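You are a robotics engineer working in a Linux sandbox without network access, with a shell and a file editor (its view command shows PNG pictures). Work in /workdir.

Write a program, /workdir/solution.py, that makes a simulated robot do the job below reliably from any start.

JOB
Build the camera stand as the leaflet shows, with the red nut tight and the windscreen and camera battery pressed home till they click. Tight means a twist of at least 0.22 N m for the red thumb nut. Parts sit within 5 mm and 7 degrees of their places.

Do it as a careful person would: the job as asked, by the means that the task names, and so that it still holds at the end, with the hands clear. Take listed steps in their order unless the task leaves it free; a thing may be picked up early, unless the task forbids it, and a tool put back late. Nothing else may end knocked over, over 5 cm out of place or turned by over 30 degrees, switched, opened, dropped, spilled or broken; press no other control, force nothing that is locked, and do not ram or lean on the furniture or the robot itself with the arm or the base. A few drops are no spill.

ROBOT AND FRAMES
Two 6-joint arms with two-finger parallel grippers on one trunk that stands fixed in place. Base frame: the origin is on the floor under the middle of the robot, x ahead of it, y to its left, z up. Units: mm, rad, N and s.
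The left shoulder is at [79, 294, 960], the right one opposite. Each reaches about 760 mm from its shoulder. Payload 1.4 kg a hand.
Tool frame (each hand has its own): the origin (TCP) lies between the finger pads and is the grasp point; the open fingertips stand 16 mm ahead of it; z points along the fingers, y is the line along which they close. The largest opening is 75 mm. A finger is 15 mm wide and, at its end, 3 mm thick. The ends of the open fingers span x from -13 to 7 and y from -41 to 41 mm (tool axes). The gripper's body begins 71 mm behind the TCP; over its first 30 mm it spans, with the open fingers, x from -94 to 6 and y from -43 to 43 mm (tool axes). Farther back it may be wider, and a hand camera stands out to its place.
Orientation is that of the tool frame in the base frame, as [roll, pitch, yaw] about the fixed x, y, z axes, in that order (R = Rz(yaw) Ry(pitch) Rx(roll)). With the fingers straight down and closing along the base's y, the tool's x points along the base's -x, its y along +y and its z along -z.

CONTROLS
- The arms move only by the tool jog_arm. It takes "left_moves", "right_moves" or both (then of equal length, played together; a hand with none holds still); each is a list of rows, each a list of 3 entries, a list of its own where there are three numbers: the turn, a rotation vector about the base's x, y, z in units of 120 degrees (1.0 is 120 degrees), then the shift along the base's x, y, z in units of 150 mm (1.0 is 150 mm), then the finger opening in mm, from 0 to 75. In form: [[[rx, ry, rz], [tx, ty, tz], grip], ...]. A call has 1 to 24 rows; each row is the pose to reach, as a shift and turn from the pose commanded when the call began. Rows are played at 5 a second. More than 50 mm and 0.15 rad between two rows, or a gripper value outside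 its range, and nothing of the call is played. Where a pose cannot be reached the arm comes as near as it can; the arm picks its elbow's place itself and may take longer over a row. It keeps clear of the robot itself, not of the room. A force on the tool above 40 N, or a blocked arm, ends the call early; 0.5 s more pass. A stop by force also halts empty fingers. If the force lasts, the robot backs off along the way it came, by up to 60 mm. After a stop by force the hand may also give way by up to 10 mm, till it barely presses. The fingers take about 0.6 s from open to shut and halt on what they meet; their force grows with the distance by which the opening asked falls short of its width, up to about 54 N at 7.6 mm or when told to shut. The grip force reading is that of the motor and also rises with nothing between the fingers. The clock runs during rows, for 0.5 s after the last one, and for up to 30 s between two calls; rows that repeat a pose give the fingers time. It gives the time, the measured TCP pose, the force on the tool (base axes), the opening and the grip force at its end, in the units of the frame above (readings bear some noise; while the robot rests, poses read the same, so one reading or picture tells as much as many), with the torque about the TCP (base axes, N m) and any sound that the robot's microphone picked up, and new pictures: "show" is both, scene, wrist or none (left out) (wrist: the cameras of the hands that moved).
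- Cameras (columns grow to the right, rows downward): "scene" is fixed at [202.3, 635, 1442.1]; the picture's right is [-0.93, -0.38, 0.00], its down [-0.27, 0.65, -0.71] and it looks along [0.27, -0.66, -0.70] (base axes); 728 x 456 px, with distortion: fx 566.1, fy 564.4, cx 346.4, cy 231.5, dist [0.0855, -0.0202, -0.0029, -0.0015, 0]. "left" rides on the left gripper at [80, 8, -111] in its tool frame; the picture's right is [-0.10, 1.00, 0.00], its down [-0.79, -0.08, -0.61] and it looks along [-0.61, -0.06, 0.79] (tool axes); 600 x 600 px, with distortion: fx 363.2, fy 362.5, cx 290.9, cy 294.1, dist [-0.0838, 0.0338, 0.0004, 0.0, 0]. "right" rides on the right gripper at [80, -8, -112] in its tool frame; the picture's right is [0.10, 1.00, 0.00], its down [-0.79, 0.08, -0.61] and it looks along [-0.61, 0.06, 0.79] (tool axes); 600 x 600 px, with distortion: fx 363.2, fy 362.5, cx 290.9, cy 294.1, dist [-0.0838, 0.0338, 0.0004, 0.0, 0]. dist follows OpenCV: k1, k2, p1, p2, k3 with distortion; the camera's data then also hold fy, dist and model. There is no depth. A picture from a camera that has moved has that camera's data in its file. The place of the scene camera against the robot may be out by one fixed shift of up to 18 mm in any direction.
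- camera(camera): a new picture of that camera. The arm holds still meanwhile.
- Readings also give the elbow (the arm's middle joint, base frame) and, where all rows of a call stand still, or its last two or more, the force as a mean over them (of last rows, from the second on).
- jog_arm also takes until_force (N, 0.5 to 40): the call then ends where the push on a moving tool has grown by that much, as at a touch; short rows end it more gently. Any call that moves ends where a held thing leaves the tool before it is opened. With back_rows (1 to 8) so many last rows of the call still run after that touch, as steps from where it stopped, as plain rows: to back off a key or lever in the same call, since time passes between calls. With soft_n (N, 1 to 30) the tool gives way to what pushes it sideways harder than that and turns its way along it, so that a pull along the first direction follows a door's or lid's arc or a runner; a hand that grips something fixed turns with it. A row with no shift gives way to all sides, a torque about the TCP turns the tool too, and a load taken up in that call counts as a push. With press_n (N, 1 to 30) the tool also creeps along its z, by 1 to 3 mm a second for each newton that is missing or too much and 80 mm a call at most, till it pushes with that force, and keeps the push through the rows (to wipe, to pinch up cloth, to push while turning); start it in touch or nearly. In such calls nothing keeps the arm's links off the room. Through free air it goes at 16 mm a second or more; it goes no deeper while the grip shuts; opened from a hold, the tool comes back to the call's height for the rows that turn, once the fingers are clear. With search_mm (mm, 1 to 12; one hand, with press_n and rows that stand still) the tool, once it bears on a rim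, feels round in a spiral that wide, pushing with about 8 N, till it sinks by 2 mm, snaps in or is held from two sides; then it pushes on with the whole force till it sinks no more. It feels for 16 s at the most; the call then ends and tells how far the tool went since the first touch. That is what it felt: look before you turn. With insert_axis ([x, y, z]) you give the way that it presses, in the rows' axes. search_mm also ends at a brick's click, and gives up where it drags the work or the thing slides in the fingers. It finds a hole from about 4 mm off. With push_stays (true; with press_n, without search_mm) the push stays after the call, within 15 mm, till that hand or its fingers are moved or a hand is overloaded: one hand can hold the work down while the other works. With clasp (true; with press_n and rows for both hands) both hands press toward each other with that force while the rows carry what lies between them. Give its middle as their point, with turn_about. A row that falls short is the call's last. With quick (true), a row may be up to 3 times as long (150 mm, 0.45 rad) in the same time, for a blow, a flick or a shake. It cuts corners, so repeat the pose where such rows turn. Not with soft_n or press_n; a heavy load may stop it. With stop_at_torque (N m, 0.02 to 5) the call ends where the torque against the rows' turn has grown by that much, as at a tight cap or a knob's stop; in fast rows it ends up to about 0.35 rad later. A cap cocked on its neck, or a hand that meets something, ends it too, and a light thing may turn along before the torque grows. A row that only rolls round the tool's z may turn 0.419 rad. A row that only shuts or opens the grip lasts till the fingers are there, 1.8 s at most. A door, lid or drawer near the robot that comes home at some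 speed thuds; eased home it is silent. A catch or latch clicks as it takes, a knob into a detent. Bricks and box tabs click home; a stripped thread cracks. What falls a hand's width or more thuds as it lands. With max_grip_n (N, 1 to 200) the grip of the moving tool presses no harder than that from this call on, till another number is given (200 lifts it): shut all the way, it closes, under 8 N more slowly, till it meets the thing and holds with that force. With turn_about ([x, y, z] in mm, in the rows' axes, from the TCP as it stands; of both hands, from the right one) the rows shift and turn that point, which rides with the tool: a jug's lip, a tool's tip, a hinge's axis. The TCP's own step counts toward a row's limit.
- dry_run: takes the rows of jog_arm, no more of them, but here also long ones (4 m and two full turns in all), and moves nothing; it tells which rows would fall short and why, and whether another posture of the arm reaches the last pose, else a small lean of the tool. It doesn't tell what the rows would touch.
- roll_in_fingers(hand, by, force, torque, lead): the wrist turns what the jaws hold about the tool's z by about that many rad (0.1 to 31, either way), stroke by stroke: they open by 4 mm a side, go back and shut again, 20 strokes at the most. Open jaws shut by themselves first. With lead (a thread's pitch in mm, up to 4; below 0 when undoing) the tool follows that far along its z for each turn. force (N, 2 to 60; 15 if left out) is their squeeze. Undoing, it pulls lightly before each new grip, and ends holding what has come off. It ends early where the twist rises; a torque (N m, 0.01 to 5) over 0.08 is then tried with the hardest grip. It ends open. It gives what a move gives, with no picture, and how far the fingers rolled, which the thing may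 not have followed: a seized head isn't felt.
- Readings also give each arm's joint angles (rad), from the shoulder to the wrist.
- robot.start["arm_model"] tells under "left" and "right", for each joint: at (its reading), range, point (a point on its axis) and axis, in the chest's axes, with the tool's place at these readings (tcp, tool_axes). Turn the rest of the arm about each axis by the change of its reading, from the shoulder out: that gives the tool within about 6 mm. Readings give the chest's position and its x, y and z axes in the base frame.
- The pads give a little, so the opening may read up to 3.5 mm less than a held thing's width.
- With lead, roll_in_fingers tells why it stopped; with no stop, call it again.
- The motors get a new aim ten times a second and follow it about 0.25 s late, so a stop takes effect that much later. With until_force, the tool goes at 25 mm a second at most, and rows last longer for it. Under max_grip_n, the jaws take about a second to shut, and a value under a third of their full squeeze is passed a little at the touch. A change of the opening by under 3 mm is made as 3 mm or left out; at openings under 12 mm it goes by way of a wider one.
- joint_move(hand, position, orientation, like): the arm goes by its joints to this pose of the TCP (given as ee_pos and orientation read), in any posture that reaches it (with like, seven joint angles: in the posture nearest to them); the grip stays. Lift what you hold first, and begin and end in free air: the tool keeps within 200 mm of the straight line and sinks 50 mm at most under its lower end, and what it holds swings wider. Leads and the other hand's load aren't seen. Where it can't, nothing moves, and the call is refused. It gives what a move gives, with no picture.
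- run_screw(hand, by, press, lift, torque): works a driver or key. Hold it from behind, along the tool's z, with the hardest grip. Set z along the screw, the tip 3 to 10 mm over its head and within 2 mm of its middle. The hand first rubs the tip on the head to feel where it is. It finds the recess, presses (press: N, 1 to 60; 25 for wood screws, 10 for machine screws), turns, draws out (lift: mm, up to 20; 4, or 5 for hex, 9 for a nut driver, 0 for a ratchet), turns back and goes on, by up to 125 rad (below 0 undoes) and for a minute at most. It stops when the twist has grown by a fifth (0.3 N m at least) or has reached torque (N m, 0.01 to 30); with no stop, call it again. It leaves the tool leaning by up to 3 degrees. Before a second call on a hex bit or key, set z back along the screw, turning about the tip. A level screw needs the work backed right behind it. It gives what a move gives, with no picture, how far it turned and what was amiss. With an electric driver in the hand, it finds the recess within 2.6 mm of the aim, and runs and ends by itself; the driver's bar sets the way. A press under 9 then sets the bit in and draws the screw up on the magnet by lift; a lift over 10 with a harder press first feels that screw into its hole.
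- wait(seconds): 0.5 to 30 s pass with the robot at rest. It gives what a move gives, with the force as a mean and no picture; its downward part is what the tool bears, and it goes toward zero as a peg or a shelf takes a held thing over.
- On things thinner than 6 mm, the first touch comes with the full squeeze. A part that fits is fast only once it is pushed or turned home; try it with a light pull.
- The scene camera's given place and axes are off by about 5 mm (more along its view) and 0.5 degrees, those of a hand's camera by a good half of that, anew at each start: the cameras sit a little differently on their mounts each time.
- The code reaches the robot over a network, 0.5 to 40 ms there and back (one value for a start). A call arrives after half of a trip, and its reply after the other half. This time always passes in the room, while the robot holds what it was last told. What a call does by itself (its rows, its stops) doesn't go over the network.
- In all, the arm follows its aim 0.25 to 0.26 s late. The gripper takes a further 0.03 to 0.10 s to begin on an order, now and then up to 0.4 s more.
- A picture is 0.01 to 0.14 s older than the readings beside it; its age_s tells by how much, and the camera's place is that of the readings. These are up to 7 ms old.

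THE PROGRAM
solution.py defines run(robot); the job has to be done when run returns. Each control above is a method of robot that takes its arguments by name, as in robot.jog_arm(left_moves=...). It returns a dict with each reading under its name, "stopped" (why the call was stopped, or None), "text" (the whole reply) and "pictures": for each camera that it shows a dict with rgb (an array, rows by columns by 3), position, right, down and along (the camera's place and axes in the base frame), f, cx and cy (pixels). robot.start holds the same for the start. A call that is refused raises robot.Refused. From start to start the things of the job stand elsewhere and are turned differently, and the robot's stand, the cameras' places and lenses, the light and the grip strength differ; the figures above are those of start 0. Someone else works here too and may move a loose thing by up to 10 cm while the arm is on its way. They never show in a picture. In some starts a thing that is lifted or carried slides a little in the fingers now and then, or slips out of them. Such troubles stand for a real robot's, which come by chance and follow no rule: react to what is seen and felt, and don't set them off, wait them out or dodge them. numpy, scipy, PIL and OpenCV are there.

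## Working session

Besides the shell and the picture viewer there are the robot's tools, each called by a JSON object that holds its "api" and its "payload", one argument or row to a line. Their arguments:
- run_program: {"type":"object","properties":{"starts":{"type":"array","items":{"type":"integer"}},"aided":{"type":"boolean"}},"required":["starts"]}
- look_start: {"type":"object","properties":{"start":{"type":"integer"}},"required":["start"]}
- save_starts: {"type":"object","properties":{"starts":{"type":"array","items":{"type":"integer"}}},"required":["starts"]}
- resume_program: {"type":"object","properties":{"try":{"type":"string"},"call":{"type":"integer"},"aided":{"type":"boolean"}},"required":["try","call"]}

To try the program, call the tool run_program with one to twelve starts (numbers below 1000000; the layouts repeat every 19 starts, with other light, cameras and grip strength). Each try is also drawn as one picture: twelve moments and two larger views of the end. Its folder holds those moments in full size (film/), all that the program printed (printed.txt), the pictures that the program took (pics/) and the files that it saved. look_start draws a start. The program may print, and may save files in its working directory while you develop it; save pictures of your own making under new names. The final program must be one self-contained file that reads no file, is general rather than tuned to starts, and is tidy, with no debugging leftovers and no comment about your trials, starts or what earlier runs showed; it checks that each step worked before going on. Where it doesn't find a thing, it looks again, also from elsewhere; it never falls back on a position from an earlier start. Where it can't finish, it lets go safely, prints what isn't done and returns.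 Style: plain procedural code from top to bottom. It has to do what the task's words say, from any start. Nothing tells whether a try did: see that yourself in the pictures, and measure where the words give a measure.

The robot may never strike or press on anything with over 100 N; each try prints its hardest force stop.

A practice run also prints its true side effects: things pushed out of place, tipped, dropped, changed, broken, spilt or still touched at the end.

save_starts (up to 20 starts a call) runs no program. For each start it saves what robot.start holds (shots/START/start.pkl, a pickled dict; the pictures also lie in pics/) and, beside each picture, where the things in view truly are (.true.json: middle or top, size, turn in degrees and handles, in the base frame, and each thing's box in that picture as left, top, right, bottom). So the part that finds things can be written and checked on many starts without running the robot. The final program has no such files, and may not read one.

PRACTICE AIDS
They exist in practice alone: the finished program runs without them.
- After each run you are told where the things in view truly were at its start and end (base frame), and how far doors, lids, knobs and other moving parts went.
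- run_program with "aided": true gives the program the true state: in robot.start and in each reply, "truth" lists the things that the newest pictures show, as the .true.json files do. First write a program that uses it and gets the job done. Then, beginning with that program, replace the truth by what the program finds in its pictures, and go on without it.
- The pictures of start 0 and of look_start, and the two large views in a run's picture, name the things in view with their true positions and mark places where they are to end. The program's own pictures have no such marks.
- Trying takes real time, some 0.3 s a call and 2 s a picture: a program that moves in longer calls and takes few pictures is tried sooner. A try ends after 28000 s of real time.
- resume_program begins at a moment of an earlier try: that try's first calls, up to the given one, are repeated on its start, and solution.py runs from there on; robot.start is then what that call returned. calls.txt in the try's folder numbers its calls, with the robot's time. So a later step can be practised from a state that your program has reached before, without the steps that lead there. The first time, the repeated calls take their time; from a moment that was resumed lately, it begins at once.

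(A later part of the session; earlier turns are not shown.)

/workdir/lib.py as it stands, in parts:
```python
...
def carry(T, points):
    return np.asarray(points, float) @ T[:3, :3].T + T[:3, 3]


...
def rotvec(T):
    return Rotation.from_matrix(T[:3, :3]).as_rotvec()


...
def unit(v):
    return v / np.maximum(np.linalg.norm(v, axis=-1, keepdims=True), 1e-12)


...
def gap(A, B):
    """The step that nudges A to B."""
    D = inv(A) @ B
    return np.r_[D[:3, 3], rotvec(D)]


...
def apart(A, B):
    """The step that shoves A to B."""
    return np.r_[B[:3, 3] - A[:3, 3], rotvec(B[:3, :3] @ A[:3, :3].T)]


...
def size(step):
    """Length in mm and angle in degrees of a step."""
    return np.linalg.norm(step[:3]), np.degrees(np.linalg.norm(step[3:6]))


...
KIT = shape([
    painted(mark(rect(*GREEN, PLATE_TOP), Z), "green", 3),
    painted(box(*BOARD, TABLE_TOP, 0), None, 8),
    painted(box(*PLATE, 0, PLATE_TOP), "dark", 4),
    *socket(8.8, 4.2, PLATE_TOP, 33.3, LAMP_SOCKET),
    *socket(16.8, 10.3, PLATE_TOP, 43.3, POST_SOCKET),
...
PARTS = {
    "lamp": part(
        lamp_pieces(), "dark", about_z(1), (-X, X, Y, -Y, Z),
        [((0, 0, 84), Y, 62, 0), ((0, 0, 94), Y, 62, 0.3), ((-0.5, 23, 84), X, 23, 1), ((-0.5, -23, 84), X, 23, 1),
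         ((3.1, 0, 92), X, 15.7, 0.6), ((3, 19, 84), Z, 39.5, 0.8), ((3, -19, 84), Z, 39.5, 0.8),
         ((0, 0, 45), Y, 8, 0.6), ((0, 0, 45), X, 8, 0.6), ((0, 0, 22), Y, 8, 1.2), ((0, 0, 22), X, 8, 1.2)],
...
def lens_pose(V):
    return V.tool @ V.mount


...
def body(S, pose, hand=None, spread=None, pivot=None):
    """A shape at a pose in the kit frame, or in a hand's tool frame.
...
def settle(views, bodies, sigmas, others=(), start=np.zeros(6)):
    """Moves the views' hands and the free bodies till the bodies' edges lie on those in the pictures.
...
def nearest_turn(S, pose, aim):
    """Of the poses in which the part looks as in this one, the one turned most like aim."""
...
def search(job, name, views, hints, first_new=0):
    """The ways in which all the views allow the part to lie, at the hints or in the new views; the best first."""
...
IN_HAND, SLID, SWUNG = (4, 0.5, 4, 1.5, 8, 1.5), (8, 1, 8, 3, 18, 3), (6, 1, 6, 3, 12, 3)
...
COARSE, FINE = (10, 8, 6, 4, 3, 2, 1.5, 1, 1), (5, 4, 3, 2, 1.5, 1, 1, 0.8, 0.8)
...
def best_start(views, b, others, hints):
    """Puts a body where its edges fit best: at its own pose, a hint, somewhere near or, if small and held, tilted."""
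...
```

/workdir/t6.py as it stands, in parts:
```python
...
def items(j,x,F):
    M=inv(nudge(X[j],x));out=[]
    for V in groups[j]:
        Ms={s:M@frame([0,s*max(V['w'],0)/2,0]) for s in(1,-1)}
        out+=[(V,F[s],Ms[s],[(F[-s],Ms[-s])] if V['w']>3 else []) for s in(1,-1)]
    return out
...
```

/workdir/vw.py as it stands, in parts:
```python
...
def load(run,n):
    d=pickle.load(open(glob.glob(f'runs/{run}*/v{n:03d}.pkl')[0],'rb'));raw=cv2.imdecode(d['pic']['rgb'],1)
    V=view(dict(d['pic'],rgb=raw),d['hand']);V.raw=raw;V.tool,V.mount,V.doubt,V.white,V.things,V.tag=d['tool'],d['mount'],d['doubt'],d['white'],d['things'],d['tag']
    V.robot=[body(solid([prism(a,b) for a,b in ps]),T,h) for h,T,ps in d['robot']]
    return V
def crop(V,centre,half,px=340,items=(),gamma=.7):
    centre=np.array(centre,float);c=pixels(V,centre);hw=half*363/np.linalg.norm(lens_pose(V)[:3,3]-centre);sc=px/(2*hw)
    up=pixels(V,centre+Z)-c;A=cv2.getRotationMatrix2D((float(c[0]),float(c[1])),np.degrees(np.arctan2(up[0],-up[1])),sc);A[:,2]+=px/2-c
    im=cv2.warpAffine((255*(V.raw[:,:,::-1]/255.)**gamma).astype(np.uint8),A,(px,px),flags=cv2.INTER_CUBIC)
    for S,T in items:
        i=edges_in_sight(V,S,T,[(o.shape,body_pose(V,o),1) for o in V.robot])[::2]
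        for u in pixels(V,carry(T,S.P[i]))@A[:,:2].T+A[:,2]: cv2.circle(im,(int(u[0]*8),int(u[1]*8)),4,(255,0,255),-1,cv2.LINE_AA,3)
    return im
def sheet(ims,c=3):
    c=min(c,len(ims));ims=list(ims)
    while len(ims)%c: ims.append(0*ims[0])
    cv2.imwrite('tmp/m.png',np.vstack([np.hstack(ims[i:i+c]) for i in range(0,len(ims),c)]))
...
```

View /workdir/tmp/m.png

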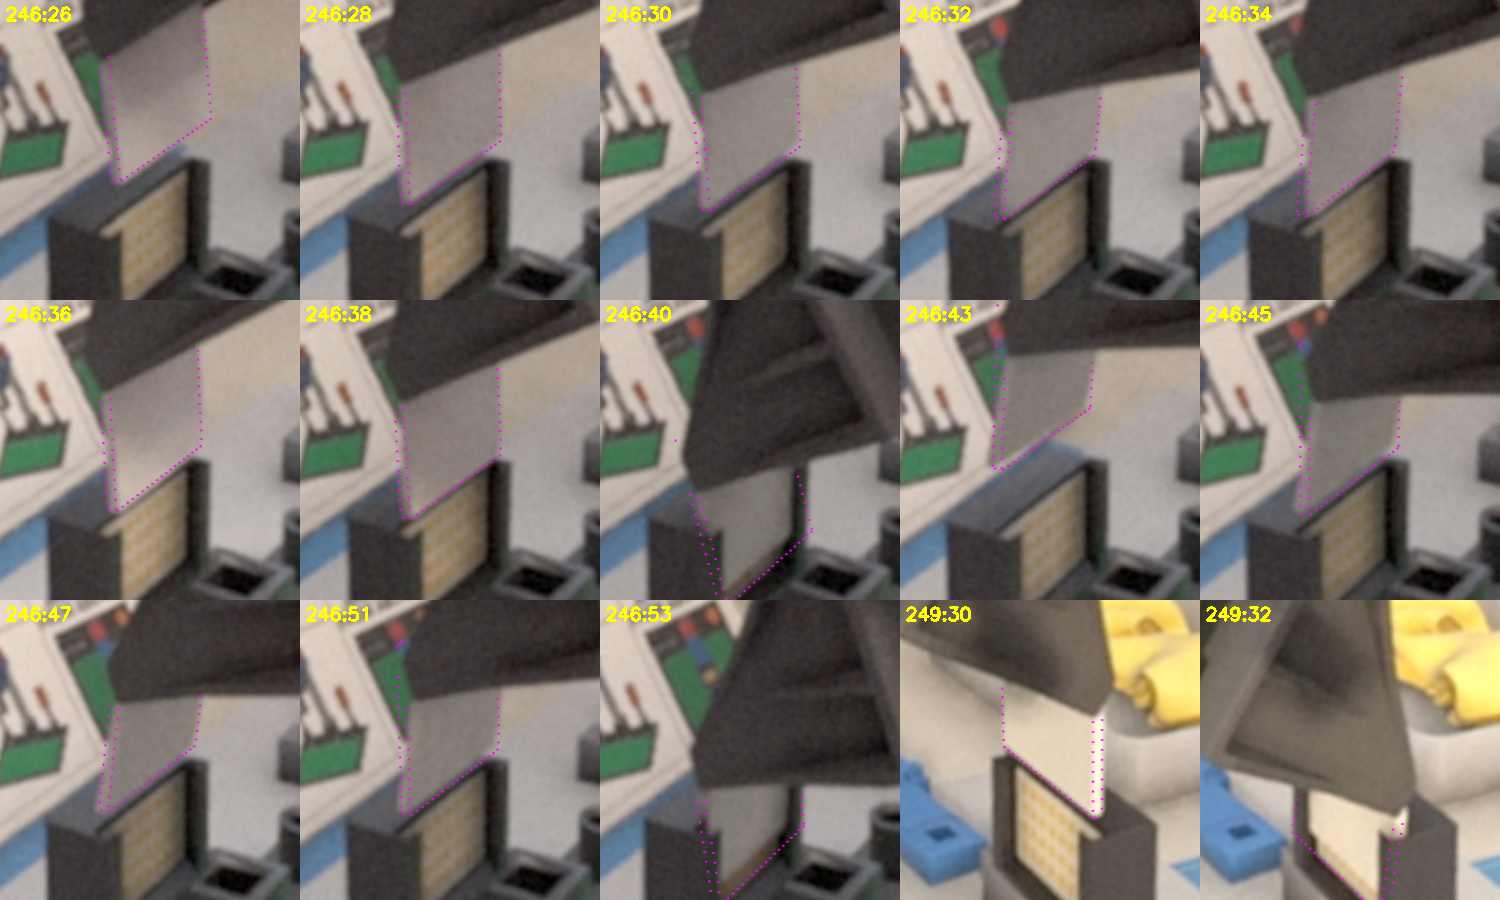

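```bash
cd /workdir && cat > k19.py <<'EOF'
from lib import *
import re,os,glob,pickle,collections,sys
G=collections.defaultdict(list)
for d in sorted(glob.glob('runs/0[3-9][0-9]_*/log.txt')):
    run=d.split('/')[1];r=int(run[:3])
    if not os.path.exists(d[:-7]+'v020.pkl') or r<37: continue
    t=open(d).read()
    for name in PARTS:
        m=re.search(r'put_in %s (.*?)\n(.*?)(sink|TROUBLE)'%name,t,re.S)
        if not m: continue
        ns=[int(n) for n in re.findall(r' o(\d+) .*'+name,m[2])]
        if len(ns)<2: continue
        P=[pickle.load(open(d[:-7]+'v%03d.pkl'%n,'rb'))['things'][name][1] for n in ns]
        j=max(size(apart(a,b))[1] for a,b in zip(P,P[1:]));sh=max(size(apart(a,b))[0] for a,b in zip(P,P[1:]))
        kind=name+('' if name!='diffuser' else ' edges' if abs(float(m[1].split('az')[1]))<45 else ' faces')
        G[kind,'old' if r<52 else 'tilted' if r<60 else str(r)].append((round(j,1),round(sh,1),int(run[9:])))
for k in sorted(G):
    v=sorted(G[k]);print(k,len(v),'median',v[len(v)//2][0],'top',[tuple(map(float,x)) for x in v[-5:]])
EOF
python k19.py
```

```text
('arm', 'old') 74 median 0.1 top [(0.4, 0.2, 86.0), (0.4, 0.2, 135.0), (0.4, 0.6, 138.0), (0.4, 0.8, 87.0), (1.9, 3.2, 124.0)]
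('arm', 'tilted') 48 median 0.1 top [(0.2, 0.1, 199.0), (0.2, 0.1, 222.0), (0.2, 0.5, 198.0), (0.3, 0.2, 211.0), (2.4, 0.7, 190.0)]
('battery', 'old') 75 median 1.2 top [(4.2, 1.1, 174.0), (4.3, 1.2, 121.0), (4.9, 1.1, 138.0), (6.0, 1.9, 172.0), (7.7, 2.1, 120.0)]
('battery', 'tilted') 48 median 1.8 top [(2.7, 0.9, 207.0), (2.8, 0.7, 179.0), (2.8, 0.9, 208.0), (2.8, 1.6, 220.0), (3.5, 0.7, 187.0)]
('camera', 'old') 70 median 0.4 top [(1.0, 0.6, 131.0), (1.9, 1.4, 96.0), (2.4, 2.8, 137.0), (2.6, 4.8, 63.0), (2.7, 3.7, 66.0)]
('camera', 'tilted') 47 median 0.3 top [(0.9, 0.4, 210.0), (1.1, 0.8, 198.0), (1.4, 0.7, 188.0), (1.6, 1.3, 191.0), (2.9, 2.4, 202.0)]
('diffuser edges', '60') 9 median 0.8 top [(0.8, 0.4, 249.0), (1.0, 0.6, 245.0), (1.6, 1.3, 248.0), (4.8, 2.6, 247.0), (5.6, 1.7, 246.0)]
('diffuser edges', 'old') 58 median 1.1 top [(2.6, 0.9, 143.0), (3.4, 1.2, 172.0), (5.8, 0.9, 177.0), (8.7, 2.3, 128.0), (8.9, 3.3, 90.0)]
('diffuser edges', 'tilted') 36 median 0.9 top [(1.6, 0.3, 195.0), (1.8, 0.6, 190.0), (2.3, 0.4, 208.0), (2.7, 0.7, 219.0), (4.6, 0.6, 215.0)]
('diffuser faces', '60') 3 median 1.0 top [(0.3, 0.2, 240.0), (1.0, 0.8, 250.0), (1.2, 0.5, 243.0)]
('diffuser faces', 'old') 22 median 0.6 top [(1.0, 0.5, 174.0), (1.1, 1.0, 87.0), (1.3, 0.6, 175.0), (1.7, 1.0, 88.0), (1.8, 1.3, 118.0)]
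('diffuser faces', 'tilted') 13 median 0.6 top [(0.9, 0.6, 182.0), (1.1, 0.4, 213.0), (1.5, 0.3, 186.0), (2.6, 1.1, 224.0), (2.7, 1.6, 221.0)]
('lamp', '60') 12 median 0.2 top [(0.3, 0.4, 248.0), (0.3, 0.4, 250.0), (0.4, 0.5, 242.0), (0.5, 0.7, 245.0), (0.7, 1.1, 246.0)]
('lamp', 'old') 89 median 0.2 top [(0.5, 0.6, 96.0), (0.5, 0.9, 113.0), (0.6, 0.2, 175.0), (1.1, 5.6, 66.0), (1.3, 1.7, 151.0)]
('lamp', 'tilted') 49 median 0.1 top [(0.4, 0.1, 196.0), (0.4, 0.2, 234.0), (0.4, 1.0, 189.0), (1.1, 1.7, 212.0), (1.6, 6.8, 183.0)]
('microphone', 'old') 80 median 0.7 top [(2.2, 2.5, 86.0), (2.9, 1.1, 114.0), (3.0, 2.5, 63.0), (3.9, 2.7, 87.0), (4.2, 3.4, 72.0)]
('microphone', 'tilted') 48 median 0.6 top [(2.5, 2.1, 207.0), (2.9, 1.9, 224.0), (3.0, 3.9, 212.0), (3.1, 2.9, 197.0), (3.3, 3.2, 201.0)]
('nut', 'old') 75 median 0.1 top [(0.4, 0.4, 62.0), (0.5, 0.4, 141.0), (1.0, 0.9, 146.0), (1.2, 0.5, 91.0), (3.0, 8.3, 86.0)]
('nut', 'tilted') 48 median 0.2 top [(0.3, 0.2, 213.0), (0.3, 0.3, 208.0), (0.3, 0.4, 207.0), (0.3, 0.4, 222.0), (0.3, 0.5, 185.0)]
('post', 'old') 76 median 0.3 top [(2.4, 1.5, 122.0), (3.5, 6.3, 150.0), (3.9, 6.1, 146.0), (4.1, 8.4, 129.0), (4.6, 1.0, 113.0)]
('post', 'tilted') 48 median 0.3 top [(1.1, 0.5, 188.0), (1.5, 1.4, 192.0), (2.3, 14.3, 213.0), (3.2, 1.3, 197.0), (4.8, 8.6, 189.0)]
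('windscreen', 'old') 72 median 0.9 top [(1.9, 0.5, 147.0), (1.9, 0.7, 114.0), (2.3, 0.4, 80.0), (2.3, 1.2, 116.0), (2.4, 1.0, 115.0)]
('windscreen', 'tilted') 48 median 1.0 top [(2.6, 0.9, 181.0), (2.7, 0.7, 211.0), (3.9, 2.4, 203.0), (4.1, 1.3, 215.0), (5.2, 3.3, 184.0)]
```

```bash
cd /workdir && cat > k20.py <<'EOF'
from vw import *
import lib,re,os,sys,collections
from multiprocessing import Pool
S=PARTS['diffuser']
def fit(views,pose,hand,spread,tilt):
    L=body(PARTS['lamp'],views[0].things['lamp'][2]);others=[body(KIT,np.eye(4)),L]+[body(PARTS[n],t[2]) for n,t in views[0].things.items() if n not in('lamp','diffuser')]
    S2=copy(S);S2.radius=S.radius if tilt else 39.5
    b=body(S2,pose,hand,spread,np.eye(4));vs=[copy(V) for V in views]
    best_start(vs,b,others,[]);settle(vs,[b],FINE,others);return b
def one(d):
    run=d.split('/')[1];t=open(d).read()
    m=re.search(r'put_in diffuser (.*?)\n(.*?)(sink|TROUBLE)',t,re.S)
    if not m or abs(float(m[1].split('az')[1]))>45: return
    ns=[int(n) for n in re.findall(r' o(\d+) .*diffuser',m[2])]
    if len(ns)<2: return
    prs=[[load(run,n-1),load(run,n)] for n in ns];hand,p0,_=load(run,ns[0]-2).things['diffuser']
    if hand!=prs[0][0].hand: return
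    p0=nearest_turn(S,p0,prs[0][0].things['diffuser'][1])
    ang=np.degrees(np.arcsin(unit(lens_pose(prs[0][1])[:3,3]-carry(prs[0][0].things['lamp'][2],[-6.7,0,125]))[0]))
    out=[]
    for tilt,later in ((1,IN_HAND),(0,IN_HAND),(0,(1.5,.5,1.5,.7,2.5,.7))):
        p=p0;P=[];sh=[]
        for k,views in enumerate(prs):
            b=fit(views,p,hand,IN_HAND if k==0 else later,tilt);p=b.pose;P.append(p);sh.append(b.share)
        out.append((round(max(size(apart(a,c))[1] for a in P for c in P),1),round(np.mean(sh),2),np.degrees(gap(p0,P[-1])[4]).round(1)))
    return round(ang),run[:3]+':'+run[9:],len(ns),out
if __name__=='__main__':
    ds=[d for d in sorted(glob.glob('runs/0[3-9][0-9]_*/log.txt')) if os.path.exists(d[:-7]+'v020.pkl') and int(d[5:8])>=37]
    R=[r for r in Pool(2).map(one,ds) if r]
    for r in sorted(R):
        if max(o[0] for o in r[3])>2.5 or abs(r[0])>5: print(r[:3],[tuple(map(float,o)) for o in r[3]])
    for k in range(3): print(k,np.quantile([r[3][k][0] for r in R],[.5,.9,.97,1]),np.mean([r[3][k][1] for r in R]),np.quantile([r[3][k][2] for r in R],[0,.05,.5,.95,1]))
EOF
OMP_NUM_THREADS=1 timeout 570 python k20.py
```

```text
(-28, '060:241', 3) [(0.6, 0.93, 4.0), (0.6, 0.93, 4.0), (0.5, 0.93, 4.1)]
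(-28, '060:242', 2) [(0.2, 0.88, 7.3), (0.2, 0.88, 7.3), (0.2, 0.88, 7.4)]
(-28, '060:244', 2) [(0.4, 0.92, -0.1), (0.4, 0.92, -0.1), (0.3, 0.92, -0.1)]
(-28, '060:245', 3) [(2.7, 0.89, 7.6), (2.7, 0.89, 7.6), (0.5, 0.9, 5.5)]
(-28, '060:246', 7) [(11.7, 0.8, 8.3), (7.9, 0.79, 8.4), (3.0, 0.79, 8.1)]
(-28, '060:247', 4) [(4.4, 0.89, 6.4), (3.5, 0.87, 6.4), (3.0, 0.85, 6.4)]
(-28, '060:253', 3) [(0.5, 0.94, 8.0), (0.5, 0.94, 8.0), (0.5, 0.94, 8.0)]
(-27, '060:248', 3) [(1.2, 0.81, 6.5), (2.0, 0.81, 7.4), (1.1, 0.82, 6.6)]
(-27, '060:249', 2) [(0.9, 0.92, 6.8), (0.9, 0.92, 6.8), (0.5, 0.92, 7.2)]
(-14, '037:67', 3) [(1.2, 0.92, 7.5), (1.2, 0.92, 7.5), (1.0, 0.93, 7.4)]
(-14, '041:86', 3) [(0.8, 0.88, 0.9), (0.8, 0.88, 0.9), (0.7, 0.87, 0.9)]
(-14, '044:96', 2) [(0.5, 0.91, 4.0), (0.5, 0.91, 4.0), (0.4, 0.91, 3.9)]
(-14, '054:190', 3) [(2.4, 0.92, 7.6), (2.4, 0.92, 7.6), (1.8, 0.91, 7.0)]
(-1, '046:119', 3) [(3.3, 0.95, 1.1), (3.3, 0.95, 1.1), (3.0, 0.96, 1.0)]
(-1, '051:170', 3) [(4.7, 0.88, 8.7), (5.7, 0.85, 8.0), (4.6, 0.82, 7.0)]
(-1, '051:177', 3) [(0.6, 0.98, 12.7), (8.3, 0.93, 12.7), (7.7, 0.9, 12.1)]
(-1, '053:189', 3) [(1.5, 0.92, 5.8), (4.7, 0.9, 1.5), (1.4, 0.92, 5.9)]
(0, '043:90', 4) [(5.0, 0.92, 9.2), (8.7, 0.86, -3.5), (6.0, 0.92, 9.0)]
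(0, '044:95', 2) [(6.5, 0.8, 0.5), (1.3, 0.8, 6.3), (0.9, 0.81, 5.9)]
(0, '046:116', 3) [(2.7, 0.95, 10.8), (1.8, 0.95, 8.9), (1.5, 0.95, 8.7)]
(0, '048:140', 2) [(7.5, 0.84, 14.8), (0.6, 0.86, 7.0), (1.1, 0.86, 7.5)]
(0, '049:143', 4) [(5.3, 0.87, 3.6), (2.1, 0.84, 8.5), (2.0, 0.87, 8.6)]
(0, '051:172', 3) [(6.7, 0.82, -0.1), (3.0, 0.81, 1.8), (2.6, 0.81, 2.3)]
(0, '056:215', 3) [(5.9, 0.91, 8.1), (5.1, 0.9, 7.1), (4.3, 0.87, 6.5)]
(0, '056:219', 3) [(3.6, 0.88, -0.9), (4.3, 0.91, -0.4), (3.6, 0.91, 0.3)]
(0, '056:223', 3) [(1.6, 0.93, -10.8), (7.9, 0.82, -10.8), (7.7, 0.87, -10.6)]
(13, '046:123', 2) [(0.9, 0.93, -0.7), (0.9, 0.93, -0.7), (0.8, 0.93, -0.7)]
(13, '054:199', 2) [(0.2, 0.9, 0.3), (0.2, 0.9, 0.3), (0.2, 0.9, 0.3)]
(13, '056:218', 3) [(0.9, 0.92, -1.0), (0.9, 0.92, -1.0), (0.9, 0.92, -1.0)]
(14, '049:142', 2) [(0.4, 0.86, -0.2), (0.4, 0.86, -0.2), (0.4, 0.86, -0.2)]
0 [ 1.    3.18  6.46 11.7 ] 0.9248543689320389 [-10.8   -0.88   5.7    9.79  14.8 ]
1 [1.   2.94 7.77 8.7 ] 0.9217475728155341 [-10.8   -0.88   5.7    9.19  12.7 ]
2 [0.9  2.44 4.58 7.7 ] 0.9210679611650486 [-10.6   -0.69   5.7    9.76  12.1 ]
```

```bash
cd /workdir && grep -h -A12 -i '"white diffuser' shots/0/pics/*scene*.true.json | tr -d ' \n' | cut -c1-300; echo; python - <<'EOF'
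import json,glob
j=json.load(open(glob.glob('shots/0/pics/*scene*true.json')[0]));print([t for t in (j if isinstance(j,list) else j.get('things',j)) if 'diff' in str(t)][:1])
from vw import *
import re
ims=[]
for run in ('060_start253','060_start242','060_start246'):
    t=open(f'runs/{run}/log.txt').read();m=re.search(r'take diffuser (.*?)\n(.*?)misfit',t,re.S);print(m[1]);ns=[int(n) for n in re.findall(r' o(\d+) ',m[2])];print(ns)
    for n in (ns[1],ns[2]-1):
        V=load(run,n);T=V.tool@V.things['diffuser'][1];print(V.things['diffuser'][1][:3,3],np.degrees(rotvec(V.things['diffuser'][1])),np.degrees(np.arcsin(T[0,2])))
        ims.append(crop(V,carry(T,[0,0,25]),36,520,[(PARTS['diffuser'],T)]))
sheet(ims[0::2]+ims[1::2],3)
EOF
```

```text
{"time_s":0.0,"things":[{"name":"silverpost","centre":[603.0,175.0,839.0],"size":[20.0,20.0,188.0],"yaw":-90.0,"tilt":0,"foot_top_z":[745.0,933.0],"box":[197,210,231,295]},{"name":"bluecameraarm","centre":[507.0,303.0,755.0],"size":[52.0,122.0,21.0],"yaw":-9.0,"tilt":0,"foot_top_z":[745.0,766.0],"bo

[{'name': 'white diffuser', 'centre': [528.0, -255.0, 770.0], 'size': [55.0, 3.0, 51.0], 'yaw': -90.0, 'tilt': 0, 'foot_top_z': [745.0, 796.0], 'box': [364, 130, 372, 155]}]
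left w55.0 slant[0. 0. 0.]0 p[  18.9 -254.9   50.5] tilt60 az-1 grasp [-11.    0.   50.3] [ 0.9  0.  -0.5]
[23, 24, 26]
[31.34 -0.23 37.47] [   0.38 -130.29   -0.62] -9.417274125430646
[35.22  0.2  37.76] [   0.67 -122.54   -0.05] 8.061765809441608
left w55.0 slant[0. 0. 0.]0 p[  18.5 -254.6   50.5] tilt61 az-0 grasp [-11.    0.   50.3] [ 0.9  0.  -0.5]
[23, 24, 26]
[35.3   0.05 40.25] [  -0.42 -127.76    0.4 ] -7.755050180108499
[36.31 -0.11 37.78] [  -0.91 -120.55    0.25] 7.453201874961328
right w55.0 slant[0. 0. 0.]0 p[  18.8 -255.    50.6] tilt60 az-1 grasp [-11.    0.   50.3] [ 0.9  0.  -0.5]
[23, 24, 26]
[36.31 -0.63 35.86] [  -1.94 -126.09    0.32] -6.432739876229761
[37.13 -0.72 34.03] [  -0.63 -120.53   -0.83] 5.506587791167313
```

View /workdir/tmp/m.png

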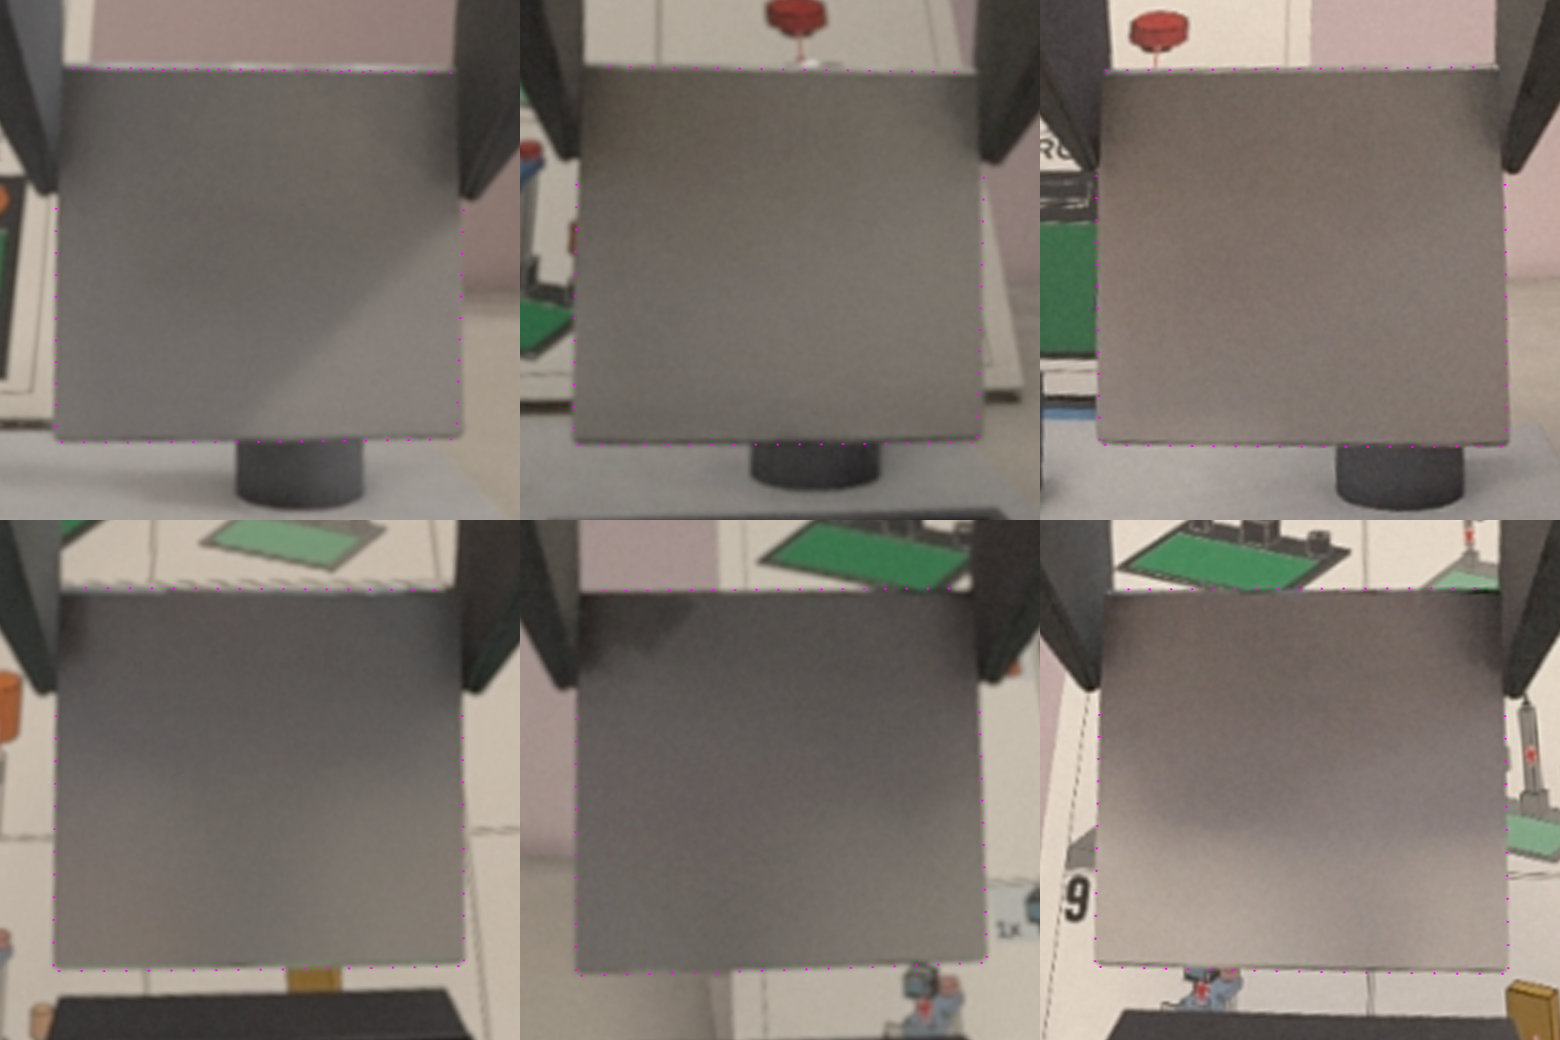

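```bash
cd /workdir && ls && ls runs | tail -8 && grep -n "thin" src/*.py
```

```text
aa.py
aside.py
ba.py
d1.py
data.py
dev.py
drop.py
e1.py
e2.py
e3.py
ed.py
explib.py
fell.py
flip.py
h1.py
h2.py
hold.py
hw.py
k1.py
k10.py
k11.py
k12.py
k13.py
k14.py
k15.py
k16.py
k17.py
k18.py
k19.py
k2.py
k20.py
k3.py
k4.py
k5.py
k6.py
k7.py
k8.py
k9.py
kin.py
lay.py
lg
lib.py
lint.py
m.png
m1.py
mem.py
mf.py
mk.py
models0.py
mont.py
ms.py
ms2.py
ms3.py
ms4.py
om.py
p1.py
p2.py
p3.py
p4.py
p5.py
p6.py
p7.py
pics
pinch.py
pl.py
r1.py
r2.py
r234.py
redo.py
runs
s1.py
shots
solution.py
src
st.py
start0
steal.py
sv.py
t.py
t1.py
t2.py
t3.py
t4.py
t5.py
t6.py
t7.py
tmp
vis.py
vw.py
wv.py
x1.py
x2.py
x3.py
060_start244
060_start245
060_start246
060_start247
060_start248
060_start249
060_start250
060_start253
src/b_models.py:79:def within(area, points, grow=0.0):
src/b_models.py:91:    return np.where(within(PLATE, points, grow), PLATE_TOP, np.where(within(BOARD, points, grow), 0, TABLE_TOP))
src/b_models.py:132:                   thin=sides.min() < 6)
src/f_motion.py:23:    found += [(b.shape, place_of(job, b)) for name, b in job.things.items()
src/f_motion.py:62:    b = job.things.get(hand.load)
src/f_motion.py:100:    job.lost[name] = place_of(job, job.things.pop(name))
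src/g_looking.py:6:BOARD_POINTS = np.array([p for p in level_grid(BOARD, 15, 0).reshape(-1, 3) if not within(PLATE, p, 15)])
src/g_looking.py:14:    """The grippers and links as bodies that may hide things."""
src/g_looking.py:23:def things_as_seen(job, views, skip=()):
src/g_looking.py:25:    return [b if b.hand in own else body(b.shape, place_of(job, b)) for name, b in job.things.items()
src/g_looking.py:44:    V.robot, others = robot_bodies(job, V), things_as_seen(job, [V])
src/h_finding.py:11:PLAIN = {"silver": 75, "white": 151}  # These are told from what lies round them, within so many pixels.
src/h_finding.py:56:    """Where something hides the plate's green patch, even if it has a green sheen from it."""
src/h_finding.py:63:    """1 where the picture may show a part of this colour, 0 where something known stands."""
src/h_finding.py:116:    total = np.sum(maps, 0) * ~within(TRAY_AREA, grid, -10) * np.where(grid[..., 0] > BOARD[1], 0.6, 1)
src/h_finding.py:201:    """Whether a part could stay at this pose: it rests on something and cuts into nothing but a hole's walls."""
src/h_finding.py:271:    S, others = PARTS[name], things_as_seen(job, [], (name,))
src/h_finding.py:305:    mask = unexplained(V, S.colour, things_as_seen(job, [], (name,)))
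src/h_finding.py:312:    job.things[name] = body(S, best.pose)
src/h_finding.py:313:    job.things[name].rivals = ([(0, best.pose @ T) for T in either_way_up(2 * S.middle[2])] if S.hollow else
src/h_finding.py:319:    if name in job.things:
src/h_finding.py:333:        job.things["unknown"] = body(LOW_THINGS, np.eye(4))
src/h_finding.py:354:            del job.things["unknown"]
src/h_finding.py:355:        job.things.pop(name, None)
src/i_grasps.py:89:    return S.seat if S.base == "kit" else job.things[S.base].pose @ S.seat
src/i_grasps.py:94:    S, pose = PARTS[name], job.things[name].pose
src/i_grasps.py:107:    spots = spots[within(PLATE, spots, -reach) | (within(BOARD, spots, -reach) & ~within(PLATE, spots, reach))]
src/i_grasps.py:227:    b, solids, lift = job.things[name], obstacles(job, hand, (name,), False), lift_for(job, name)
src/i_grasps.py:241:    b, S = job.things[name], PARTS[name]
src/i_grasps.py:263:    """Random tool poses whose fingers close within 45 degrees of one of a part's grips; their widths and angles."""
src/i_grasps.py:281:    b = job.things[name]
src/j_handling.py:49:    """Looks with these hands' cameras and fits the named things, each within its spread, and the hands together."""
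src/j_handling.py:54:        b = job.things[name]
src/j_handling.py:58:    others = [body(KIT, np.eye(4)), *things_as_seen(job, views, spreads)]
src/j_handling.py:71:        old = job.things[name]
src/j_handling.py:81:    b = job.things[name]
src/j_handling.py:96:        raise Trouble(f"the {hand.name} hand met something on its way to the {name}")
src/j_handling.py:117:    b = job.things[hand.load]
src/j_handling.py:131:    b, S, others = job.things[name], PARTS[name], things_as_seen(job, [], (name,))
src/j_handling.py:143:    b, S, taken = job.things[name], PARTS[name], []
src/j_handling.py:156:    name, b = hand.load, job.things[hand.load]
src/j_handling.py:196:    b = job.things[name]
src/j_handling.py:201:    b = job.things[hand.load]
src/j_handling.py:213:    travel(job, giver, meeting @ inv(job.things[name].pose))
src/j_handling.py:222:    b = job.things[name]
src/j_handling.py:234:    S, hand = PARTS[name], job.hands[job.things[name].hand]
src/k_fitting.py:15:        edge_on = S.thin * np.maximum(0, 0.4 - back @ S.telltale)
src/k_fitting.py:33:    b, S, hand = job.things[name], PARTS[name], hands[0]
src/k_fitting.py:47:    hand, b, height = hands[0], job.things[name], PARTS[name].depth + 5
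src/k_fitting.py:73:    S, tip = PARTS[hand.load], job.things[hand.load].pose[:3, 3]
src/k_fitting.py:79:    held_by_edges, snaps_in = S.thin and hand.held_width > 6, S.clicks and not S.give
src/k_fitting.py:109:    return not differ(S, job.things[name].pose, seat_of(job, name), *((6.5, 9) if name in job.fast else S.play))
src/k_fitting.py:114:    b, seat = job.things[name], seat_of(job, name)
src/k_fitting.py:122:    b, S = job.things[name], PARTS[name]
src/k_fitting.py:125:            or any(lights_show(V, S, b.pose, things_as_seen(job, [], (name,))) for V in views)):
src/k_fitting.py:136:    b, S = job.things[name], PARTS[name]
src/k_fitting.py:150:        if -step[2] > S.rim - 2 or abs(step[1]) > 3.5 or size(step)[1] > 13 or S.thin and abs(step[5]) > 0.08:
src/k_fitting.py:161:    b, S, tip = job.things[name], PARTS[name], np.array([5.6, 0, FINGERTIP])
src/k_fitting.py:222:    b, spread = job.things["nut"], (0.5, 0.5, 2, 1, 1, 8)
src/k_fitting.py:264:        b = job.things[name]
src/z_run.py:13:    job.things["unknown"] = body(solid([*LOW_THINGS.pieces, box(30, 190, 50, 300, 0, 192)]), np.eye(4))
src/z_run.py:25:    del job.things["unknown"]
src/z_run.py:74:    elif name not in job.things:
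src/z_run.py:106:                          things={}, lost={}, fast=set(), done=set(), heard="")
```

```bash
cd /workdir && cat src/k_fitting.py
```

```text
# ---------------------------------------------------------------- putting the parts in

def watch(job, hand, name):
    """Sets the free hand's camera to see the seat from aside, if it can; gives the hands that see it."""
    S, watcher, tool = PARTS[name], job.hands[OTHER[hand.name]], tool_pose(hand)
    entry = raised(seat_of(job, name), S.depth)
    sight = unit((tool @ hand.mount)[:3, 3] - entry[:3, 3])
    keep_off = [(grown(part_of_arm, 22), pose)
                for T in (tool, raised(tool, -S.depth - 20), backed(raised(tool, -S.depth - 20), APPROACH))
                for part_of_arm, pose in arm_solids(hand, postures_for(hand, T)[0], WIDEST)]

    def cost(back):
        edge_on = S.thin * np.maximum(0, 0.4 - back @ S.telltale)
        return 2.5 * np.abs(back @ sight) + 2 * np.abs(back[:, 2] - 0.42) + 6 * edge_on

    try:
        travel(job, watcher, viewpoint(job, watcher, carry(entry, np.vstack([ring(8, 6, 3), ring(8, 6, 15)])),
                                       (190, 230, 280, 340), cost, (name,), keep_off), WIDEST)
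    except Trouble:
        park(job, watcher)
        return [hand]
    return [hand, watcher]


def with_base(name, spread):
    return ({PARTS[name].base: SEATED} if PARTS[name].base in PARTS else {}) | {name: spread}


def misfit(job, hands, name, height):
    """Sees how the held part stands to its seat; gives the tool pose that has it so far above, and the step to that."""
    b, S, hand = job.things[name], PARTS[name], hands[0]
    seen = observe(job, hands, with_base(name, IN_HAND))[1]
    if not seen[name].good and not seen[name].hidden:
        raise Trouble(f"the {name} does not show in the {hand.name} hand")
    if S.base in seen and seen[S.base].seen > 100 and seen[S.base].share < 0.6:
        job.done -= set(list(PARTS)[list(PARTS).index(S.base):])
        raise Trouble(f"the {S.base} no longer shows in its place")
    pose = place_of(job, b)
    goal = raised(nearest_turn(S, seat_of(job, name), pose), height)
    return goal @ inv(b.pose), apart(pose, goal)


def line_up(job, hands, name):
    """Brings the held part just over its seat's mouth; gives the tool pose in which it would be home."""
    hand, b, height = hands[0], job.things[name], PARTS[name].depth + 5
    for tolerance in (0.7, 0.9, 1.2, 1.4, 1.7, 2, np.inf):
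        pose, step = misfit(job, hands, name, height)
        if max(np.linalg.norm(step[:2]), abs(step[2]) / 4, size(step)[1] / 2) < tolerance:
            return raised(pose, -height)
        home_in(job, hand, pose, b.pose[:3, 3])


def shake(job, hand, tip, radius):
    """Circles and twists a little about the commanded pose, so that a part pressed on a rim slips in."""
    lever, aim = frame(tip), hand.aim
    play(job, hand, [shove(aim @ lever, np.sin(t) * np.r_[radius * np.cos(7 * t), radius * np.sin(7 * t), 0, 0, 0,
                                                        0.05 * np.sin(5 * t)]) @ inv(lever)
                     for t in np.linspace(0, np.pi, 24)])


def clicked(job):
    return "snap" in job.heard or "click" in job.heard


def ease_off(job, hand):
    play(job, hand, steps_to(hand.aim, apart(hand.aim, hand.read), 4, 0.03))


def sink(job, hand, home):
    """Lowers the held part into its seat, shaking it on the rim and leaning on it inside; gives the height left."""
    S, tip = PARTS[hand.load], job.things[hand.load].pose[:3, 3]

    def height():
        return carry(tool_pose(hand), tip)[2] - carry(home, tip)[2]

    start, slack, top = tool_pose(hand), apart(hand.read, hand.aim), height()
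    held_by_edges, snaps_in = S.thin and hand.held_width > 6, S.clicks and not S.give
    now, force, shakes = top, 0, [] if held_by_edges else [2, 3.5]
    for _ in range(30):
        outside = now > S.rim - 1.5
        goal = max(now - (4 if force else 11), S.rim - (1 if force else 4) if outside else S.slack - 2)
        aim = leaning(hand, shove(reading_at(hand, raised(start, goal - top)), slack), tip, force)
        play(job, hand, steps_to(hand.aim, apart(hand.aim, aim), 2, 0.02) + [aim] * 2)
        before, now = now, height()
        if clicked(job) or now < S.slack + 1.5 + force / 3 and not snaps_in:
            break
        if before - now > 2:
            continue
        if now < S.rim - 2 or not force:
            force += 2
        elif shakes:
            shake(job, hand, tip, shakes.pop(0))
            now = height()
        else:
            break
        if force > S.push or hand.force[2] > 30:
            break
    if force:
        ease_off(job, hand)
    if S.clicks and clicked(job):
        job.fast.add(hand.load)
    return now


def is_seated(job, name):
    S = PARTS[name]
    return not differ(S, job.things[name].pose, seat_of(job, name), *((6.5, 9) if name in job.fast else S.play))


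def height_in_seat(job, name):
    """How far a part that stands in its seat is from home; inf if it is held, stands askew or lies elsewhere."""
    b, seat = job.things[name], seat_of(job, name)
    step = apart(seat, nearest_turn(b.shape, b.pose, seat))
    inside = np.linalg.norm(step[:2]) < 5 and -8 < step[2] < b.shape.rim - 2 and size(step)[1] < 9
    return step[2] if inside and b.hand is None else np.inf


def inspect(job, hands, name):
    """Sees where a part that was let go has come to rest and which way it faces, if need be from elsewhere."""
    b, S = job.things[name], PARTS[name]
    views, bodies = observe(job, hands, with_base(name, SETTLING))
    if (not bodies[name].good or S.clicks and not clicked(job) and bodies[name].share < 0.78
            or any(lights_show(V, S, b.pose, things_as_seen(job, [], (name,))) for V in views)):
        hunt(job, name)
    elif S.ways:
        b.rivals = [(20 * (k == 0), b.pose @ T) for k, T in enumerate(S.ways)]
        weigh_rivals(job, name, views)
    if S.ways:
        make_sure(job, name)


def put_in(job, name):
    """Brings the held part into its seat and lets it go."""
    b, S = job.things[name], PARTS[name]
    hand = job.hands[b.hand]
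    park(job, job.hands[OTHER[hand.name]])
    travel(job, hand, raised(seat_of(job, name), S.depth + 20) @ inv(b.pose))
    hands, job.heard = watch(job, hand, name), ""
    for _ in range(3):
        home = line_up(job, hands, name)
        if sink(job, hand, home) < S.rim - 4 or name in job.fast:
            break
        glide(job, hand, raised(home, S.depth + 14), 4)
    else:
        raise Trouble(f"the {name} does not enter its seat")
    if name not in job.fast:
        step = misfit(job, hands, name, 0)[1]
        if -step[2] > S.rim - 2 or abs(step[1]) > 3.5 or size(step)[1] > 13 or S.thin and abs(step[5]) > 0.08:
            raise Trouble(f"the {name} slid in the fingers instead of entering its seat")
    let_go(job, hand)
    inspect(job, hands, name)


def press_home(job, name, found_there):
    """Presses on a part's top with the shut fingertips, harder and harder, till it clicks.

    A part that a search has found in its seat, and that stands the hardest push, was home already.
    """
    b, S, tip = job.things[name], PARTS[name], np.array([5.6, 0, FINGERTIP])
    top = frame(carry(b.pose, S.corners[:, 2].max() * Z))
    tools = np.array([top @ spin(Z, heading) @ spin(Y, 180 - tilt) @ frame(-tip)
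                      for heading in range(-90, 91, 10) for tilt in range(10, 61, 5)])
    costs = {side: tool_costs(hand, tools, np.zeros(len(tools)), 25, obstacles(job, hand, (name,), False), 0)
             + np.linalg.norm(twists(hand, postures_for(hand, tools), tip)[:, 3:], axis=1) / 40
             for side, hand in job.hands.items()}
    hand = job.hands[min(HANDS, key=lambda side: costs[side].min())]
    if costs[hand.name].min() == np.inf:
        raise Trouble(f"the {name} cannot be pressed home")
    pose = tools[costs[hand.name].argmin()]
    park(job, job.hands[OTHER[hand.name]])
    travel(job, hand, raised(pose, 20), 0)
    observe(job, [hand], with_base(name, SETTLING))
    pose = frame(carry(b.pose, S.corners[:, 2].max() * Z)) @ inv(top) @ pose
    home_in(job, hand, raised(pose, 3), tip)
    spot, base = carry(reading_at(hand, pose), tip), hand.aim
    for force in range(2, 36 if S.clicks else 10, 3):
        miss = spot - carry(hand.read, tip)
        base = frame(miss * [0.5, 0.5, 0]) @ raised(base, carry(hand.read, tip)[2] - 2 - carry(base, tip)[2])
        aim = leaning(hand, base, tip, force)
        stopped = play(job, hand, steps_to(hand.aim, apart(hand.aim, aim), 2, 0.03) + [aim] * 3, may_stop=True)
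        if clicked(job) or stopped or hand.force[2] > 33:
            break
    if clicked(job) or found_there and hand.force[2] > 28:
        job.fast.add(name)
    ease_off(job, hand)
    glide(job, hand, raised(tool_pose(hand), 25), 6)
    inspect(job, [hand], name)


TIGHT, NUT_PITCH = 0.38, 1.0
NUT_GRIP, NUT_TIP, NUT_OPENING = 16.0, np.array([0, 0, FINGERTIP - 6]), 43.0


def round_nut(centre, tilt, headings):
    return np.array([frame(centre) @ spin(Z, heading) @ spin(Y, 180 - tilt) @ frame(-NUT_TIP) for heading in headings])


def widest_stroke(job):
    """The hand, its tilt and the headings, clockwise, that let it turn the nut farthest in one stroke."""
    centre, headings, best = carry(seat_of(job, "nut"), NUT_GRIP * Z), np.arange(120, -121, -6), (0,)
    for hand, tilt in product(job.hands.values(), (35, 40, 45, 50, 55)):
        tools = round_nut(centre, tilt, headings)
        free = tool_costs(hand, tools, np.full(len(tools), 33.0), 7, obstacles(job, hand, ("nut",), False), 10) < np.inf
        for stretch in np.split(np.arange(len(free)), np.flatnonzero(~free)):
            stretch = stretch[free[stretch]]
            stretch = stretch[max(0, len(stretch) - 19) // 2:][:19]
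            if len(stretch) - abs(tilt - 44) / 10 > best[0]:
                best = len(stretch) - abs(tilt - 44) / 10, hand, tilt, headings[stretch]
    if best[0] < 5:
        raise Trouble("no hand has room to turn the nut")
    return best[1:]


def twist_on(hand):
    return (hand.torque - np.cross(hand.read[:3, :3] @ NUT_TIP / 1000, hand.force))[2]


def screw_down(job):
    """Turns the nut stroke by stroke, at last in small steps, till it takes well over the twist that is asked."""
    b, spread = job.things["nut"], (0.5, 0.5, 2, 1, 1, 8)
    hand, tilt, headings = widest_stroke(job)
    park(job, job.hands[OTHER[hand.name]])
    travel(job, hand, backed(round_nut(carry(b.pose, NUT_GRIP * Z), tilt, headings)[0], 30), NUT_OPENING)
    observe(job, [hand], {"nut": spread, "post": SEATED})
    glide(job, hand, round_nut(carry(b.pose, NUT_GRIP * Z), tilt, headings)[0], 5)
    idle, near, twist = [0.15], False, 0
    for stroke in range(int(3600 / np.ptp(headings))):
        poses = [reading_at(hand, T) for T in round_nut(carry(b.pose, NUT_GRIP * Z), tilt, headings)]
        hand.grip = 0
        if near:
            set_grip(job, hand, 0, max_grip_n=200)
            for pose in poses[1:]:
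                play(job, hand, [pose] * 3)
                twist = twist_on(hand) - np.median(idle)
                if twist > TIGHT:
                    break
        else:
            near = play(job, hand, [hand.aim, *poses[1:], poses[-1]], may_stop=True, max_grip_n=25, stop_at_torque=0.15)
            idle.append(twist_on(hand))
            near = near or idle[-1] > np.median(idle) + 0.12
        held = 28 < hand.width < 36
        if near:
            play(job, hand, [hand.read])
        if twist > TIGHT or not held:
            break
        hand.grip, k = NUT_OPENING, np.argmin([size(apart(hand.read, T))[1] for T in poses])
        play(job, hand, [hand.aim, *poses[k::-1], poses[0]], max_grip_n=200)
        b.pose = raised(b.pose, NUT_PITCH * (headings[k] - headings[0]) / 360)
        if stroke % 5 == 4:
            observe(job, [hand], {"nut": spread, "post": SEATED, "arm": SETTLING})
    hand.held_width = 34
    back_off(job, hand)
    observe(job, [hand], {"nut": spread, "post": SEATED, "arm": SETTLING})
    if not (held and twist > TIGHT):
        raise Trouble("the nut does not come tight")
    job.fast.add("nut")


def bring_home(job, name):
    """Picks a part up, changes the grasp till it suits the seat, and puts the part in."""
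    for _ in range(10):
        b = job.things[name]
        if b.hand is None:
            pick_up(job, name)
            continue
        (cost,), (turned,) = seating_costs(job, name, present_grasp(job, name))[b.hand]
        if cost < np.inf:
            b.pose = b.pose @ inv(turned)
            return put_in(job, name)
        regrasp(job, name)
    raise Trouble(f"the {name} does not come to lie well in a hand")
```

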